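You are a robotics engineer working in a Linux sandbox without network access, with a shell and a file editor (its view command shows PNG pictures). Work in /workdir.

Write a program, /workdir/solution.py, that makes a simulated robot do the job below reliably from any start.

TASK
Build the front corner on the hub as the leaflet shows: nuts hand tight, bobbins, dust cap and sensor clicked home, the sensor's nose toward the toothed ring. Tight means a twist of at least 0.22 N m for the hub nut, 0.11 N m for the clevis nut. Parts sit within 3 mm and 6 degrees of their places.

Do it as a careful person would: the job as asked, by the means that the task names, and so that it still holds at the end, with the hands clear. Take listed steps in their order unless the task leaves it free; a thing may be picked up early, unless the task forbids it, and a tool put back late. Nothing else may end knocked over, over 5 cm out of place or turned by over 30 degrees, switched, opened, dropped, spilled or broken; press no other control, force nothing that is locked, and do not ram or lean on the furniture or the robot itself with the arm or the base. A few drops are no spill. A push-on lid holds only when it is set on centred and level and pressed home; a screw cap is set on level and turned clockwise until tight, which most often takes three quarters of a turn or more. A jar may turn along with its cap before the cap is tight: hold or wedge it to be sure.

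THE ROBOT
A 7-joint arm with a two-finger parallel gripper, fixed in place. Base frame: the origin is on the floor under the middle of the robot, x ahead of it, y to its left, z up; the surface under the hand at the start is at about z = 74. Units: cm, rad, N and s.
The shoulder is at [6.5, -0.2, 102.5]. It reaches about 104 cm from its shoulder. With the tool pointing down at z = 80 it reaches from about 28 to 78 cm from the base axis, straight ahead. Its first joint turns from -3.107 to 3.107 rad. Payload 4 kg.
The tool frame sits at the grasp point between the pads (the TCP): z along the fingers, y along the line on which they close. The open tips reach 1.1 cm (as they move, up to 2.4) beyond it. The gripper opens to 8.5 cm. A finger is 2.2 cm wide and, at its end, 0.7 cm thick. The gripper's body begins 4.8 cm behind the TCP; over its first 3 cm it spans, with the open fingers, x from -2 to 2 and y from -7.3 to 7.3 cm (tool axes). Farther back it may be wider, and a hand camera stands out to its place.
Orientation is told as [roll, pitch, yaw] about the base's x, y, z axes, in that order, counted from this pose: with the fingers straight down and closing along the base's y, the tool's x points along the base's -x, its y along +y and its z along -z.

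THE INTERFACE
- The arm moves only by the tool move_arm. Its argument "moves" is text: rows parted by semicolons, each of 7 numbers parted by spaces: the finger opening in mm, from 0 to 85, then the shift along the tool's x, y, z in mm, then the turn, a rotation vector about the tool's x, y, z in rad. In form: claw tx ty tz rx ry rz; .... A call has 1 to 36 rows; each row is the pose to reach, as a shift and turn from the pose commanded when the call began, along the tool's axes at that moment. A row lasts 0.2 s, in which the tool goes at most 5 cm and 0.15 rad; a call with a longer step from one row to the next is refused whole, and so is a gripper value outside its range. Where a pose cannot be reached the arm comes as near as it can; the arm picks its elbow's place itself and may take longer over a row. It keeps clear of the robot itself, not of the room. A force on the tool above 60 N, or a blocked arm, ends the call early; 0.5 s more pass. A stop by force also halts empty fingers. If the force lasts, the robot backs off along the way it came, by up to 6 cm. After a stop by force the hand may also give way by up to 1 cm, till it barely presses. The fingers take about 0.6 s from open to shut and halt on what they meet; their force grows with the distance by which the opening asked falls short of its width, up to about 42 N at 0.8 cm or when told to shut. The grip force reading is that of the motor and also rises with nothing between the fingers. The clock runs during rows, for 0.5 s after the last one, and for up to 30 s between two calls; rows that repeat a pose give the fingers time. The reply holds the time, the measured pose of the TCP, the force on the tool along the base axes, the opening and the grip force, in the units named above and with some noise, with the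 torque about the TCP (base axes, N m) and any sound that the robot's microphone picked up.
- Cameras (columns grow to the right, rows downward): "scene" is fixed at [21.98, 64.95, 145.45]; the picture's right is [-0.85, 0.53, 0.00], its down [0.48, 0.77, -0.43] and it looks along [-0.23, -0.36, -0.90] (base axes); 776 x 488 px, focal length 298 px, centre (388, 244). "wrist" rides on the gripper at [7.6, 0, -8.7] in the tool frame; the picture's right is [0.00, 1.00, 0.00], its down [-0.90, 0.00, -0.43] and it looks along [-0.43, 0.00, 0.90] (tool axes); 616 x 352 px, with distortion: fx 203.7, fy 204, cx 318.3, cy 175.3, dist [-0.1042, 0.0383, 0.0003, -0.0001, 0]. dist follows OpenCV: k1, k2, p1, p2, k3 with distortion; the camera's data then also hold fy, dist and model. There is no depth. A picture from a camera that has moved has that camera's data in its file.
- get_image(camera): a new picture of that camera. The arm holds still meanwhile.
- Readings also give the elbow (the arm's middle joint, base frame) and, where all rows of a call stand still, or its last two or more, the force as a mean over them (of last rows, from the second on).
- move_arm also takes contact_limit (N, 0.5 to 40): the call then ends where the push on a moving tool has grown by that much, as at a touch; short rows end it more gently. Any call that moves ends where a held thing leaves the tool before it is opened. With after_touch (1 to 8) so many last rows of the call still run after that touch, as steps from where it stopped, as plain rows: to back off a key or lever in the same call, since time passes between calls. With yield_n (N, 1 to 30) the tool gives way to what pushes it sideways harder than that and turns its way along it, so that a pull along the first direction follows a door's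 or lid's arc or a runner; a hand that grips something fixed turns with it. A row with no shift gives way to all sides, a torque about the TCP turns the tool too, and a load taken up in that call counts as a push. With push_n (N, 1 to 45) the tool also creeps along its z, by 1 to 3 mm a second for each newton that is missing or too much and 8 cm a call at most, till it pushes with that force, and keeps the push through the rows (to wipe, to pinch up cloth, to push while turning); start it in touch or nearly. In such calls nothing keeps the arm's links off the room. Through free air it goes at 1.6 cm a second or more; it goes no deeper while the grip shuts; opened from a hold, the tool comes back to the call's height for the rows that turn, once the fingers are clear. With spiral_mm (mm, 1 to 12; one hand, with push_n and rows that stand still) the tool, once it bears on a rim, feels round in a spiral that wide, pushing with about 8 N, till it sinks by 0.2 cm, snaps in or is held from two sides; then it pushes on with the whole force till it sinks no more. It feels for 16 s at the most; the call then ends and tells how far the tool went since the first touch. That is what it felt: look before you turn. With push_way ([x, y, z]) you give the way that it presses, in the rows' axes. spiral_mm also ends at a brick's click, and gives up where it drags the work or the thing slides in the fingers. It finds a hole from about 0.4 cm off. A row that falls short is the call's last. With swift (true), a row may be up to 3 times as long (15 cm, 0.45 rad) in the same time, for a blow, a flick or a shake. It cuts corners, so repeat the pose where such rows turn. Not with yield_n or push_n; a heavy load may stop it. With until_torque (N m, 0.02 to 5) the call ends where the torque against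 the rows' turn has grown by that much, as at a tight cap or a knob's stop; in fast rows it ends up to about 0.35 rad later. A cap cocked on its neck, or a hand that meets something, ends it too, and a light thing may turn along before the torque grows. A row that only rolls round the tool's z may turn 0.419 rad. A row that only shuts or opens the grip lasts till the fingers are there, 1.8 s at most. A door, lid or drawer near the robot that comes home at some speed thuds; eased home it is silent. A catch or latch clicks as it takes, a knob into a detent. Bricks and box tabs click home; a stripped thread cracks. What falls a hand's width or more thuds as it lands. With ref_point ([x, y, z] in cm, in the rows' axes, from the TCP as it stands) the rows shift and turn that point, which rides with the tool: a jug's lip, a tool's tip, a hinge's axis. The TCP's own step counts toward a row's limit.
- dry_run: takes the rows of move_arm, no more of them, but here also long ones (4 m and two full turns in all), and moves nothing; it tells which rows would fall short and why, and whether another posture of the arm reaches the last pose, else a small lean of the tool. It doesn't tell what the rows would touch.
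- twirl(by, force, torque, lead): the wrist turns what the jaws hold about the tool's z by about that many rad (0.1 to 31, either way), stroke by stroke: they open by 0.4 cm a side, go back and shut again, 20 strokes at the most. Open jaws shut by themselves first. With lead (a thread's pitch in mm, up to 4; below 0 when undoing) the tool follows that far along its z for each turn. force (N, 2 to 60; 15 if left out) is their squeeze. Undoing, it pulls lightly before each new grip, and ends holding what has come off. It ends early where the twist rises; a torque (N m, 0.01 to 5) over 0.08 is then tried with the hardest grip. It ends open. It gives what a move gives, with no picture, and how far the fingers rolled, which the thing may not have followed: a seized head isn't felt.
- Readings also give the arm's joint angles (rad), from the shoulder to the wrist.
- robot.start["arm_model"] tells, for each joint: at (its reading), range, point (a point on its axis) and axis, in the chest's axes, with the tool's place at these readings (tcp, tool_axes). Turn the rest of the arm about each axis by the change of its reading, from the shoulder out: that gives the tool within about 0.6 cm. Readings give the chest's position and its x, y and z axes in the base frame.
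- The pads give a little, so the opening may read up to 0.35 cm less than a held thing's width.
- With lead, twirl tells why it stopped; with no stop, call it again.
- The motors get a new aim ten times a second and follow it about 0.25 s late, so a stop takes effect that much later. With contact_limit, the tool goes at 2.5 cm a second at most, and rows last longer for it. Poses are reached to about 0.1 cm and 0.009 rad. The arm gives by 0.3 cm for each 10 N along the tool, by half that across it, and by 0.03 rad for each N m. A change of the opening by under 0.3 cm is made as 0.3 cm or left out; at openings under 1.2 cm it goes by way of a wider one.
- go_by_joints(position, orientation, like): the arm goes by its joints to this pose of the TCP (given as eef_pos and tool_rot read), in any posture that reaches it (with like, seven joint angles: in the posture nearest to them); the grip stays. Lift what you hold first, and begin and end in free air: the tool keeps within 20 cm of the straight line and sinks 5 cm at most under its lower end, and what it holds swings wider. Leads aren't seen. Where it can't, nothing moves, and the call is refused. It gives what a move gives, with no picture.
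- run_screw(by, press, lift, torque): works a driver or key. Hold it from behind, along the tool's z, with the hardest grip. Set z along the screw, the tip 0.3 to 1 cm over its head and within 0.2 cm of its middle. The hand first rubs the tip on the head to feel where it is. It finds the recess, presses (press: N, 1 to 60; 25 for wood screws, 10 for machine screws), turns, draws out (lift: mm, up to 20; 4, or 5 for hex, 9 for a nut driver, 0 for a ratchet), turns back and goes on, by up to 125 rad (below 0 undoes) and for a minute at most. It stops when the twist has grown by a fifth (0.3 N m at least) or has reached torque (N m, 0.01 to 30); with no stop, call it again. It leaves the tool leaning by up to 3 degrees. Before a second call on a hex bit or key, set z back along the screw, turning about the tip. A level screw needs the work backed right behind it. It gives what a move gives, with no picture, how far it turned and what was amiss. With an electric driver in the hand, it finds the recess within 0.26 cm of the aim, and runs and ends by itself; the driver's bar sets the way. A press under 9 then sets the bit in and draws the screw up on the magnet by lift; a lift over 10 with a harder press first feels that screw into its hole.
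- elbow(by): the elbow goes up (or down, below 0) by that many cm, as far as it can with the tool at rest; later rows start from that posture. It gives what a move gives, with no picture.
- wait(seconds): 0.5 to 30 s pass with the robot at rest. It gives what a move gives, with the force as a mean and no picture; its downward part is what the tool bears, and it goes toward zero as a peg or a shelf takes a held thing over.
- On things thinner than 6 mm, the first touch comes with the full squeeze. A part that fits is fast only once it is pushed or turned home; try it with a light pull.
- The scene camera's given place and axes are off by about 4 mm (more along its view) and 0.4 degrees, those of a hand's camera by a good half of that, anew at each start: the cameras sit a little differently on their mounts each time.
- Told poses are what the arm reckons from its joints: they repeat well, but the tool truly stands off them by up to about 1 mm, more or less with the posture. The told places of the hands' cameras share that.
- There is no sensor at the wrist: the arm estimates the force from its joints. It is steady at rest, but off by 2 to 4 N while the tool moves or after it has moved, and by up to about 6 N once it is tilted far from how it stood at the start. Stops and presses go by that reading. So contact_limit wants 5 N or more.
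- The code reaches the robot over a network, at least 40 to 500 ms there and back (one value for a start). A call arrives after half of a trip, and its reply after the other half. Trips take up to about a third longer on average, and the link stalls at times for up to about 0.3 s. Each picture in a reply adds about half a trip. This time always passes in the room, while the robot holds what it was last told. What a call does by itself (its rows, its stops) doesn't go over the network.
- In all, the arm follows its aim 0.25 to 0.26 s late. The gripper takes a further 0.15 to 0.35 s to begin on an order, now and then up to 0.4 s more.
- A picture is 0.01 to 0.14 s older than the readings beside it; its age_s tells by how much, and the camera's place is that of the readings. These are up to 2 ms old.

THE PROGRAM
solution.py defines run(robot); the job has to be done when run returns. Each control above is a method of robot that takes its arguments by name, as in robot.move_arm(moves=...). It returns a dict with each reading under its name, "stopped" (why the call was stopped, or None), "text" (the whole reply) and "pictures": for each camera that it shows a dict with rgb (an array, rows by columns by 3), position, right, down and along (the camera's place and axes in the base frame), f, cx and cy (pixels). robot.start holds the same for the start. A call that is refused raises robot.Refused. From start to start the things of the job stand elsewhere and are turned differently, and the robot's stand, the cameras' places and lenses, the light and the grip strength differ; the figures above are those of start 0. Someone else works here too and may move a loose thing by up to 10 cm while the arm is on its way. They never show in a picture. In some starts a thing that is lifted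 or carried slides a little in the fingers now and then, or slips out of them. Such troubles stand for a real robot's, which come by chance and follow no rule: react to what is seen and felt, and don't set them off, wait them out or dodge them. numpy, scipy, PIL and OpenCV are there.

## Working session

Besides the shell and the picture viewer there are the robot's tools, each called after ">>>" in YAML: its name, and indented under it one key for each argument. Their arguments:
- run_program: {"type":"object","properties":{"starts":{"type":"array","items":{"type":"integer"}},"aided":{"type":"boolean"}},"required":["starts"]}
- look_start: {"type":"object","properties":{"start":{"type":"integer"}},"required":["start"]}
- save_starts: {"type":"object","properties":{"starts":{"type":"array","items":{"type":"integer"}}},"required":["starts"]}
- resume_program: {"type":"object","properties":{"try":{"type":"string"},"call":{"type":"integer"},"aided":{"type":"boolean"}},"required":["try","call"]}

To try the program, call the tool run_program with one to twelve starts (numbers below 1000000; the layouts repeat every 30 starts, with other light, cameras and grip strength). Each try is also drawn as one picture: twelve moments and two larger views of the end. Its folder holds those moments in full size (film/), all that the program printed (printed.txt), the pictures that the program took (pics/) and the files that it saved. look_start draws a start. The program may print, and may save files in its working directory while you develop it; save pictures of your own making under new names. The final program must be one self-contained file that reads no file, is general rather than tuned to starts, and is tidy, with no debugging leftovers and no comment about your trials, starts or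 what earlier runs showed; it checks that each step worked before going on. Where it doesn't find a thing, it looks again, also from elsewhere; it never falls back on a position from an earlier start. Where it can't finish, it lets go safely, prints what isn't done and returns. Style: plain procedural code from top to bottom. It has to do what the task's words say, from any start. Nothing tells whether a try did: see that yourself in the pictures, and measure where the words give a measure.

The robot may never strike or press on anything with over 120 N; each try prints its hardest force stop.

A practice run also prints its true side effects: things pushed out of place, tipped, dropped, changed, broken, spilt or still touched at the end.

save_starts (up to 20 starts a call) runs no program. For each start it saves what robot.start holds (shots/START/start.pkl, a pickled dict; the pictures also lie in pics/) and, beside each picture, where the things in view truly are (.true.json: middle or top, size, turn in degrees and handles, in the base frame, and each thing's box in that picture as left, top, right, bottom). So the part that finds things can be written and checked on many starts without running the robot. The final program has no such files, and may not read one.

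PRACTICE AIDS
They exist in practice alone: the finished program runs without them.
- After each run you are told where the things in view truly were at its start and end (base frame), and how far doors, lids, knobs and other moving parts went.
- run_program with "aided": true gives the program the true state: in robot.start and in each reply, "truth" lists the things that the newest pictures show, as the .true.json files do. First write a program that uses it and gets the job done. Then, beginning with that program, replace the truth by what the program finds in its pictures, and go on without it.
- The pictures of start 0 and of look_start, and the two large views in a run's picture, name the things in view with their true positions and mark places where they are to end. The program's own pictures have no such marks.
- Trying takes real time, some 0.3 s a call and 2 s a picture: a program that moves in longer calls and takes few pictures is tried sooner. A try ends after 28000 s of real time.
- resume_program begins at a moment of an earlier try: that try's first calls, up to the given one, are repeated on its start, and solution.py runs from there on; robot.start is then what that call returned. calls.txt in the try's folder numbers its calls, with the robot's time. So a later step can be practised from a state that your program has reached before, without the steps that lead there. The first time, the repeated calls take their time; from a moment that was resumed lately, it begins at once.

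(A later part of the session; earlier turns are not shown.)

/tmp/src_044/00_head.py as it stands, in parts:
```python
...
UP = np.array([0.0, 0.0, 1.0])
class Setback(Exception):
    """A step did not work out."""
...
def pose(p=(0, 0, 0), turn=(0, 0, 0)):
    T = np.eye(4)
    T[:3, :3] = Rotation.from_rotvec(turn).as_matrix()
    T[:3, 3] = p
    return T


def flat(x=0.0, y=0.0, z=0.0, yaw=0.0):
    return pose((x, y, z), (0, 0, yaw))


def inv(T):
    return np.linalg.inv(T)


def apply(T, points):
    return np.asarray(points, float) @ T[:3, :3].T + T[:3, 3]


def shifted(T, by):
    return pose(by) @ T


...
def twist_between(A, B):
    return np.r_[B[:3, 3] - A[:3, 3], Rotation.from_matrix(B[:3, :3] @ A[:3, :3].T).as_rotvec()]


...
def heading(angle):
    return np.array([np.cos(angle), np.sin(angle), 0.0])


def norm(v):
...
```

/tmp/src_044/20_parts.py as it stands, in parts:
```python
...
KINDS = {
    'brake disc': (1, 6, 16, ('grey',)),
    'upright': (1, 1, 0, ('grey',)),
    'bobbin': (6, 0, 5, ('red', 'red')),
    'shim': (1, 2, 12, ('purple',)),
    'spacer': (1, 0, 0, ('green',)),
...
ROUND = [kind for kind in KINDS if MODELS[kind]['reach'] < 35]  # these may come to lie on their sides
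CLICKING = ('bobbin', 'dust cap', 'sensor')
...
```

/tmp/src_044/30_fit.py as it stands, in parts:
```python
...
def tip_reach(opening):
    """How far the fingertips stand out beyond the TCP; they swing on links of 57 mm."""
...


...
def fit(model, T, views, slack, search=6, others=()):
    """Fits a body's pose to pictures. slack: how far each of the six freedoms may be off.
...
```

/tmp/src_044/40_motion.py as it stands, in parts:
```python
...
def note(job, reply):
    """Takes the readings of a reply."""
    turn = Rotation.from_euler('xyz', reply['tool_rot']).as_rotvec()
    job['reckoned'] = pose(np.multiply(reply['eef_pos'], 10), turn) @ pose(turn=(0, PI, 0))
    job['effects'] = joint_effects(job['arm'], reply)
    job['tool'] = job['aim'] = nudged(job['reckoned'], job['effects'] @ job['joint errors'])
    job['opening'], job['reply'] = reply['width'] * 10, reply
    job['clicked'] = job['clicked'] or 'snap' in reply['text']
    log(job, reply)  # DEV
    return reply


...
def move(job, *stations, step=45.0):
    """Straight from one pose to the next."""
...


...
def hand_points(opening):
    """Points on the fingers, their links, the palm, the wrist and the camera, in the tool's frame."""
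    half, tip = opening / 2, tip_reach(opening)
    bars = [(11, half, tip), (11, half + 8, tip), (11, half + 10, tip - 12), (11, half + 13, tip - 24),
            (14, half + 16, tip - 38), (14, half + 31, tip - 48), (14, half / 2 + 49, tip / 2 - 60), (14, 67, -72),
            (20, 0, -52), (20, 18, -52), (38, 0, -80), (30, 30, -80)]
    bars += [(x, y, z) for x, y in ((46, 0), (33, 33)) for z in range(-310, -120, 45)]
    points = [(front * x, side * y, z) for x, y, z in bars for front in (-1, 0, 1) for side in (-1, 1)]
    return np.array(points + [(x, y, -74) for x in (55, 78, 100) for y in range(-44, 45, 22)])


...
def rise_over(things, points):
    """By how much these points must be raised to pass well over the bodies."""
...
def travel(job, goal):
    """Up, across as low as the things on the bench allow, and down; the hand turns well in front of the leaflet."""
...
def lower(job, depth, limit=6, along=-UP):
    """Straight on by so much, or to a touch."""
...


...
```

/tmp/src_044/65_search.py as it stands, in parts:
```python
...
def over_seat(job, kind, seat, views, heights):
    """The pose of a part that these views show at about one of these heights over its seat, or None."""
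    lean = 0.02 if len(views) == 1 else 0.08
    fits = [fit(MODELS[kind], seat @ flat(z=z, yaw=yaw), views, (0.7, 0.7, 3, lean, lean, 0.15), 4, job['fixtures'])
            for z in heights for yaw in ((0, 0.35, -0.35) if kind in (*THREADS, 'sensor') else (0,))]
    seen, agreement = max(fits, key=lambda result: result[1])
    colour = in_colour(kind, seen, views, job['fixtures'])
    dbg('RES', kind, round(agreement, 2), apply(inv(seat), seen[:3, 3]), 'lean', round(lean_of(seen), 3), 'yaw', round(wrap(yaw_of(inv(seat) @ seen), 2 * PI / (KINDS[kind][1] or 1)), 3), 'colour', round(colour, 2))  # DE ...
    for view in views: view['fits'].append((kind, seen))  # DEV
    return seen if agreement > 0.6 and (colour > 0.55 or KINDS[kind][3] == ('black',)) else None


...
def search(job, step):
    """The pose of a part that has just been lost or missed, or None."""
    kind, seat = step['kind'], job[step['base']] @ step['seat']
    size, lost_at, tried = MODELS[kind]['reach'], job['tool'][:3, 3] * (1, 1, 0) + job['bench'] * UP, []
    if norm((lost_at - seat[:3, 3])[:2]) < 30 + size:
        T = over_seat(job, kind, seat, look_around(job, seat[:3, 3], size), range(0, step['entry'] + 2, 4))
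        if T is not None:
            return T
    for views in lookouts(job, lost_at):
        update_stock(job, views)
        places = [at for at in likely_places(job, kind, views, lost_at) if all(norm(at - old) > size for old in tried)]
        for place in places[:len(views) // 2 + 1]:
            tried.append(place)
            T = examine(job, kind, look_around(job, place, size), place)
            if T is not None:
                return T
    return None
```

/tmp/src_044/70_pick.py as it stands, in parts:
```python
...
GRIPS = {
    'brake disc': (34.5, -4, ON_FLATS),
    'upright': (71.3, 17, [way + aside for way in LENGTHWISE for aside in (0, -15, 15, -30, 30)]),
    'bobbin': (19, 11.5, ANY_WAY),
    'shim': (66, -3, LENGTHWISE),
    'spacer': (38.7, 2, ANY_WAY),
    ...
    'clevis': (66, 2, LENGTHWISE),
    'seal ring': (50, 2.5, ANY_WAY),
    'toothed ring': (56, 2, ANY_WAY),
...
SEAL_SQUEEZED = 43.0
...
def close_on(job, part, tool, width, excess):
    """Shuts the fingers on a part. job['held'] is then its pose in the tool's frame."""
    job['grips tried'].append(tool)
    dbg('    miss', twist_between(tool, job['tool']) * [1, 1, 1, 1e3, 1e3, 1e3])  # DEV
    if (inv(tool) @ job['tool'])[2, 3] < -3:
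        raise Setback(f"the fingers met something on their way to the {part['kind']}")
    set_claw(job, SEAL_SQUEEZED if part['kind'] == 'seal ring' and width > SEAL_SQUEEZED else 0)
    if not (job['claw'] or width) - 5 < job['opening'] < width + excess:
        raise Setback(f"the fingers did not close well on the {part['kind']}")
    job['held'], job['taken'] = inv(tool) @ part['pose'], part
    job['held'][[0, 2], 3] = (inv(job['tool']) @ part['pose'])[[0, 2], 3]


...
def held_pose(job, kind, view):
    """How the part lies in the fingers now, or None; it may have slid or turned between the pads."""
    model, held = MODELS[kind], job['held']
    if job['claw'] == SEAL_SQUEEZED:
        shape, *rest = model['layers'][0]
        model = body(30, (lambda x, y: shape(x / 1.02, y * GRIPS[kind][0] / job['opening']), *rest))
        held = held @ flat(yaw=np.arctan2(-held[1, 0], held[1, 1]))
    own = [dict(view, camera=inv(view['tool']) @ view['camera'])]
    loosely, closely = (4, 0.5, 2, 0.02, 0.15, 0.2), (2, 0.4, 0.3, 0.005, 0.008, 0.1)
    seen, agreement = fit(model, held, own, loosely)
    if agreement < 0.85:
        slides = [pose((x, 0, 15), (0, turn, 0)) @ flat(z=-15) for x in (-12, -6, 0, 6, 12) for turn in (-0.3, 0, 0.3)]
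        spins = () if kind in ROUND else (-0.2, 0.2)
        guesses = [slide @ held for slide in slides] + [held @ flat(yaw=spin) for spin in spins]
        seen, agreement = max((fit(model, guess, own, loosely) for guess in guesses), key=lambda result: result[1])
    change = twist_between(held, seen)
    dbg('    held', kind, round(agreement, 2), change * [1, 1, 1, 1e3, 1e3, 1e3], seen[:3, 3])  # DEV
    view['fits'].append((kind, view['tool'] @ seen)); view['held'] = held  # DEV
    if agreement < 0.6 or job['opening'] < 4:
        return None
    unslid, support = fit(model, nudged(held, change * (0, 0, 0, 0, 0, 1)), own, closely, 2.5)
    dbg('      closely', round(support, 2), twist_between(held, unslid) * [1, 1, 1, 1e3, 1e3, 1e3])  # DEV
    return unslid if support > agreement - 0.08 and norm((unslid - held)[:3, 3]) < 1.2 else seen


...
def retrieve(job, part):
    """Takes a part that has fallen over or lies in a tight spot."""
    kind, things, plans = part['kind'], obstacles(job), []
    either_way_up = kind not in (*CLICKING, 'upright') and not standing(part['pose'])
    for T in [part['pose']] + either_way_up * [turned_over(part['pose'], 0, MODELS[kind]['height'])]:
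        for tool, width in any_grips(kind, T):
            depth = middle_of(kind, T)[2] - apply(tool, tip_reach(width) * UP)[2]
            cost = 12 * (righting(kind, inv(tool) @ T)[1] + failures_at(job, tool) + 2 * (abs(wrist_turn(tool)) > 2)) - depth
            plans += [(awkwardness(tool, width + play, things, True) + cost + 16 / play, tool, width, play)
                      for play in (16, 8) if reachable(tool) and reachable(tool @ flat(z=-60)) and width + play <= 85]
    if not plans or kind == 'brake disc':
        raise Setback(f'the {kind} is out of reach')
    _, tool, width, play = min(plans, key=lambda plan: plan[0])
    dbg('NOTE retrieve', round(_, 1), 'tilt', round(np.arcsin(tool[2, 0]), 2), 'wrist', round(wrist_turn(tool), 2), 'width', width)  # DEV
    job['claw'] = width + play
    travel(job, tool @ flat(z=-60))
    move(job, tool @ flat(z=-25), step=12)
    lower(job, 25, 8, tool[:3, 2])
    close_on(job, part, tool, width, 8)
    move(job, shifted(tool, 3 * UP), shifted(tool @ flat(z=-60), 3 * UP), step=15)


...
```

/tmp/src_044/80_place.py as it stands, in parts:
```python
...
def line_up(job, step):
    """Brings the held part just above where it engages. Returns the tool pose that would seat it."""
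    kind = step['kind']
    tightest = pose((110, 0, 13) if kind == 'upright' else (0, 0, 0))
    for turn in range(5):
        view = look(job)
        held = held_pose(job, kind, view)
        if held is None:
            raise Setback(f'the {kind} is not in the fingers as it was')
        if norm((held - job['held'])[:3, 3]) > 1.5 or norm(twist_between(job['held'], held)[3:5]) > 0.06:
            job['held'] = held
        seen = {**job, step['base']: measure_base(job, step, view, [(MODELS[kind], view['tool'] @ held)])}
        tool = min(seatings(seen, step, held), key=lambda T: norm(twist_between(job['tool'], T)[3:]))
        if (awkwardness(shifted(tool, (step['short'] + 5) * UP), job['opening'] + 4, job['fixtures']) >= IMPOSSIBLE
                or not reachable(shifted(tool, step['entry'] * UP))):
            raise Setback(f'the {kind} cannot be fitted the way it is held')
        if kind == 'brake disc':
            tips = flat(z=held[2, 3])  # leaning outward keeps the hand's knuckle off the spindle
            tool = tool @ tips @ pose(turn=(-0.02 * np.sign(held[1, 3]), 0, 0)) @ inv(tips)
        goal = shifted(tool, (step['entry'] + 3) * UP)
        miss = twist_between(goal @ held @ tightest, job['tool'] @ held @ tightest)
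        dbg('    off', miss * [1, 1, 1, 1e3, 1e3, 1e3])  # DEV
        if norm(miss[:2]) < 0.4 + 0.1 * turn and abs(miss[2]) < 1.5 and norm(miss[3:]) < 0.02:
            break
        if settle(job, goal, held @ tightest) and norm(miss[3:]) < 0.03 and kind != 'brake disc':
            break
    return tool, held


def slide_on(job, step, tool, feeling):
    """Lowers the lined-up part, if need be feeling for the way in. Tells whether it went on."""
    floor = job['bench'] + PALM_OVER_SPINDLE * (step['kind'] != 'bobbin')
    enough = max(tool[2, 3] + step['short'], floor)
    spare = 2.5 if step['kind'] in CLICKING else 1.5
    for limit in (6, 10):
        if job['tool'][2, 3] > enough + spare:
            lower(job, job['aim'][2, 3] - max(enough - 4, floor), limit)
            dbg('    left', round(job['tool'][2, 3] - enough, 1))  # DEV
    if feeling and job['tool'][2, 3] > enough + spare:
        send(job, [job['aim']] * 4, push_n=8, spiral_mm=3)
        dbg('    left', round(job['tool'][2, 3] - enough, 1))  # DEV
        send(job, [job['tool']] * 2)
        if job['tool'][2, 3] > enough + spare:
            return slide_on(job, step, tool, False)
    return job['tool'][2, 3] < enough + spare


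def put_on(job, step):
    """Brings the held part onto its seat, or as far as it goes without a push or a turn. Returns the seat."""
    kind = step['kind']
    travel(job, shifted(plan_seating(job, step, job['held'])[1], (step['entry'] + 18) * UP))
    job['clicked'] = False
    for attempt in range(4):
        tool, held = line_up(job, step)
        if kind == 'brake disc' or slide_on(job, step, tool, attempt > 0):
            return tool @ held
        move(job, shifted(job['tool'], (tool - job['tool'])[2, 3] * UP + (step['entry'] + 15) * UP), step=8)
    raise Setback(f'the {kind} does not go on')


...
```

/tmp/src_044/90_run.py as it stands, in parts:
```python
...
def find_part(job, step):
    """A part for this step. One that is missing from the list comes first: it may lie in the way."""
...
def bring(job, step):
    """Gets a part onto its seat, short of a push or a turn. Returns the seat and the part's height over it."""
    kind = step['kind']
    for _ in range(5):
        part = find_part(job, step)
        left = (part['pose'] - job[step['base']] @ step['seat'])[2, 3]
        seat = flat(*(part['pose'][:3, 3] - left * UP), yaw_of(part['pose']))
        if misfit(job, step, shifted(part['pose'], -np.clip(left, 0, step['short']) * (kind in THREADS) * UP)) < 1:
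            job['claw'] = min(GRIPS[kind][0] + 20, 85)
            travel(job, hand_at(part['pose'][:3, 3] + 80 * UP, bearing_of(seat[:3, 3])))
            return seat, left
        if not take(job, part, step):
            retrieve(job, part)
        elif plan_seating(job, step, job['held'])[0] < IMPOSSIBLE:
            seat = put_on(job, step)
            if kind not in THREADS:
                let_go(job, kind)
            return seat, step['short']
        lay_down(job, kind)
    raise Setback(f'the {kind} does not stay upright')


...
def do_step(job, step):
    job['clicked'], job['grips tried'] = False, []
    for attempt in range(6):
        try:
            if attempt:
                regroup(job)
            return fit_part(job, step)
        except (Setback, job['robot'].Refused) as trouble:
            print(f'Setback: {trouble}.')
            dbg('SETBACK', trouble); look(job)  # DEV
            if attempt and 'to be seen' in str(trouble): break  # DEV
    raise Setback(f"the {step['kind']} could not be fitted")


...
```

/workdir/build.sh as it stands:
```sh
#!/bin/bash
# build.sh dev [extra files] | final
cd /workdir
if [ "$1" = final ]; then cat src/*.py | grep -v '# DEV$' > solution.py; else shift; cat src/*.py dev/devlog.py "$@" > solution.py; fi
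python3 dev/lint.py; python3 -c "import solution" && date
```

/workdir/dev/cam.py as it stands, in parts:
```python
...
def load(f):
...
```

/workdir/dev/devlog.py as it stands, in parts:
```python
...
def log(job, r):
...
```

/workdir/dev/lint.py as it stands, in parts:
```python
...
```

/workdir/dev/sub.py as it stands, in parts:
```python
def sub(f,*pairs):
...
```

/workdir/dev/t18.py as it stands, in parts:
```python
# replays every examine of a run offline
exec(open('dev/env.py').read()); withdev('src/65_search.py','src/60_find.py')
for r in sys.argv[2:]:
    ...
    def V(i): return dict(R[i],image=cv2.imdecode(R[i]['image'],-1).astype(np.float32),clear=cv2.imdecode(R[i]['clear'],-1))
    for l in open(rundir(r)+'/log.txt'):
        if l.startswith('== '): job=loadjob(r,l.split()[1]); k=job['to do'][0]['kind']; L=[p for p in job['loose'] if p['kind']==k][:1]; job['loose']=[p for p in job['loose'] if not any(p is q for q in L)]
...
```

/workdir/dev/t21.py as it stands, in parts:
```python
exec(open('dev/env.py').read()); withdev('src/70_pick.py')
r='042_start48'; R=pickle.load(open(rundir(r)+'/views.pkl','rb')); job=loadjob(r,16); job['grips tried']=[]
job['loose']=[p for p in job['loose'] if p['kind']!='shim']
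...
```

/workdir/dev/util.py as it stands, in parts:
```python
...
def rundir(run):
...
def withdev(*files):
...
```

```bash
cd /workdir && cat > /tmp/e.py <<'E'
exec(open('dev/sub.py').read())
sub('src/40_motion.py',
"""    job['clicked'] = job['clicked'] or 'snap' in reply['text']
""","""    job['clicked'] = job['clicked'] or 'snap' in reply['text']
    if job['held'] is not None:
        job['last seen'] = job['tool'] @ job['held']
""",
"""    bars += [(x, y, z) for x, y in ((46, 0), (33, 33)) for z in range(-310, -120, 45)]
""","""    girths = [(46, -130), (46, -175), (46, -220), (65, -265), (85, -310), (65, -355)]
    bars += [radius * heading(angle) + z * UP for radius, z in girths for angle in (0, 0.55, 1.1)]
""")
sub('src/65_search.py',
"""    return seen if agreement > 0.6 and (colour > 0.55 or KINDS[kind][3] == ('black',)) else None
""","""    edges_suffice = KINDS[kind][3] == ('black',) or (kind == 'sensor' and len(views) > 1)
    return seen if agreement > 0.6 and (colour > 0.55 or edges_suffice) else None
""",
"job['tool'][:3, 3] * (1, 1, 0) + job['bench'] * UP, []","job['last seen'][:3, 3] * (1, 1, 0) + job['bench'] * UP, []")
sub('src/70_pick.py',
"""    if not (job['claw'] or width) - 5 < job['opening'] < width + excess:
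""","""    if not (job['claw'] or width) - 5 < job['opening'] < width + excess or job['reply']['grip_force'] < 0.7:
""",
"""    loosely, closely = (4, 0.5, 2, 0.02, 0.15, 0.2), (2, 0.4, 0.3, 0.005, 0.008, 0.1)
    seen, agreement = fit(model, held, own, loosely)
    if agreement < 0.85:
        slides = [pose((x, 0, 15), (0, turn, 0)) @ flat(z=-15) for x in (-12, -6, 0, 6, 12) for turn in (-0.3, 0, 0.3)]
        spins = () if kind in ROUND else (-0.2, 0.2)
        guesses = [slide @ held for slide in slides] + [held @ flat(yaw=spin) for spin in spins]
        seen, agreement = max((fit(model, guess, own, loosely) for guess in guesses), key=lambda result: result[1])
""","""    roll = 0 if kind == 'sensor' else 0.2  # its nose may be out of sight
    loosely, closely = (4, 0.5, 2, 0.02, 0.15, roll), (2, 0.4, 0.3, 0.005, 0.008, roll / 2)
    turns, spins = ((0, -0.3, 0.3), (0,)) if kind in ROUND else ((0, -0.12, 0.12, -0.26, 0.26), (0, -0.15, 0.15))
    guesses = [pose((x, 0, 15), (0, turn, 0)) @ flat(z=-15) @ held @ flat(yaw=spin)
               for x in (0, -6, 6, -12, 12) for spin in spins for turn in turns]
    seen, agreement = fit(model, held, own, loosely, 2.5)
    for guess in guesses:
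        if agreement < 0.88:
            seen, agreement = max((seen, agreement), fit(model, guess, own, loosely), key=lambda result: result[1])
""",
"""    travel(job, tool @ flat(z=-60))
    move(job, tool @ flat(z=-25), step=12)
    lower(job, 25, 8, tool[:3, 2])
""","""    rise = rise_over(things, apply(tool @ flat(z=-60), hand_points(job['claw']))) + 5
    travel(job, shifted(tool @ flat(z=-60), rise * UP))
    lower(job, rise, 8)
    lower(job, 60, 8, tool[:3, 2])
""")
sub('src/80_place.py',
"pose((110, 0, 13) if kind","pose((40, 0, 0) if kind",
"""            job['held'] = held
        seen =""","""            job['held'] = held
            if kind == 'clevis nut':  # its stud guides it too little to make up for that
                raise Setback(f'the {kind} has slid in the fingers')
        seen =""",
"""    spare = 2.5 if step['kind'] in CLICKING else 1.5
    for limit in (6, 10):
""","""    slid_up = GRIPS[step['kind']][1] + tip_reach(job['opening']) - job['held'][2, 3]
    spare = (2.5 if step['kind'] in CLICKING else 1.5) + np.clip(slid_up, 0, 4)
    for limit in (6,) if feeling else (6, 10):
""",
"slide_on(job, step, tool, attempt > 0)","slide_on(job, step, tool, attempt > 0 or kind == 'upright')")
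sub('src/90_run.py',
"""        part = find_part(job, step)
""","""        part = find_part(job, step)
        job['last seen'] = part['pose']
""",
"""    job['clicked'], job['grips tried'] = False, []
    for attempt in range(6):""","""    job['clicked'], job['grips tried'], job['last seen'] = False, [], job['tool']
    for attempt in range(8):""")
E
python3 /tmp/e.py; cat > dev/t19.py <<'E'
# replays held_pose offline: python dev/t19.py RUNS
exec(open('dev/env.py').read()); withdev('src/70_pick.py')
import time
for r in sys.argv[1:]:
    R=pickle.load(open(rundir(r)+'/views.pkl','rb')); L=[re.sub(r' +',' ',l.strip()) for l in open(rundir(r)+'/log.txt') if l.startswith('    held ')]
    for (i,v),l in zip([(i,v) for i,v in enumerate(R) if 'held' in v],L):
        v=dict(v,image=cv2.imdecode(v['image'],-1).astype(np.float32),clear=cv2.imdecode(v['clear'],-1)); k,old=v['fits'][0]; old=inv(v['tool'])@old; out=[]
        def dbg(*a): out.append(a)
        t=time.time(); T=held_pose(dict(held=v['held'],claw=SEAL_SQUEEZED*(k=='seal ring' and v['opening']>35),opening=v['opening']),k,v); t=time.time()-t
        new=inv(v['tool'])@v['fits'][-1][1]; a0=float(re.search(r' ([\d.]+) \[',l)[1])
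        if k!='seal ring' and (norm((new-old)[:3,3])>0.6 or abs(a0-out[0][2])>0.08): print(r,i,k,a0,(twist_between(v['held'],old)*[1,1,1,1e3,1e3,1e3])[[0,2,4,5]].round(1),'->',out[0][2],out[0][3][[0,2,4,5]].round(1),None if T is None else (T-v['held'])[[0,2],3].round(1),round(t,1))
E
python3 dev/t19.py 040_start{38,40,41,54} 044_start{61,63,65,69,81,82,83,87} | sed 's/  */ /g'
```

```text
040_start40 30 bobbin 0.86 [ -0.5 1. -5.2 -198.8] -> 0.86 [ 0. 0.6 8.1 -1.7] [0.3 0.1] 0.1
040_start40 107 sensor 0.87 [ 1.1 -4.2 -51.3 45.3] -> 0.84 [ -0.8 0.3 -10.7 0. ] [-0.8 0.3] 0.1
044_start61 44 upright 0.44 [ 2.5 0.9 98.6 -221.9] -> 0.9 [ 3.5 0.2 115.6 22.1] [3.5 0.2] 0.1
044_start61 46 upright 0.42 [ 10.5 1.3 303.6 -16.9] -> 0.82 [ 3.6 0.4 133.4 21.9] [3.6 0.4] 1.2
044_start61 68 sensor 0.89 [ -0.9 -0.6 -35.7 58.8] -> 0.89 [ -1. 0. -20.6 -0. ] [-0.7 0.1] 0.0
044_start61 83 sensor 0.84 [ 6.4 -1. 218. -43.3] -> 0.93 [ -1.5 1.3 -25.2 0. ] [-0.2 0.3] 0.0
044_start63 76 sensor 0.93 [ -1.4 0.1 -41.2 117. ] -> 0.93 [ -1.5 0.8 -21.5 0. ] [-0.8 0.2] 0.0
044_start63 107 clevis nut 0.61 [ 2.4 1.8 232.5 -59.6] -> 0.89 [ -0.4 0.8 -5.1 -42.7] [0.2 0.1] 0.0
044_start65 75 sensor 0.88 [ 6.6 -0.8 224.9 3. ] -> 0.98 [ -0.6 0. -16.5 0. ] [-0.2 0. ] 0.0
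044_start81 45 upright 0.56 [ -2. -1. -100.9 -14.2] -> 0.96 [ -2.9 -0.5 -134.5 -16.4] [-2.9 -0.5] 0.0
044_start81 64 sensor 0.85 [ 0.2 -2.4 -61.4 -70.3] -> 0.97 [-0.4 0.2 -5.9 0. ] [-0.4 0.2] 0.0
044_start82 99 clevis nut 0.59 [ 1.9 1.9 244. 4.9] -> 0.89 [-1. 1. 4.3 20.5] [-0.3 0.1] 0.0
044_start87 98 clevis nut 0.88 [ 0.3 -0.2 -7.1 0. ] -> 0.9 [ -0.4 0.5 -27.8 -1.8] [ 0.2 -0. ] 0.0
```

```bash
cd /workdir && bash build.sh dev && cp -r src /tmp/src_045
```

```text
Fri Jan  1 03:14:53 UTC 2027
```

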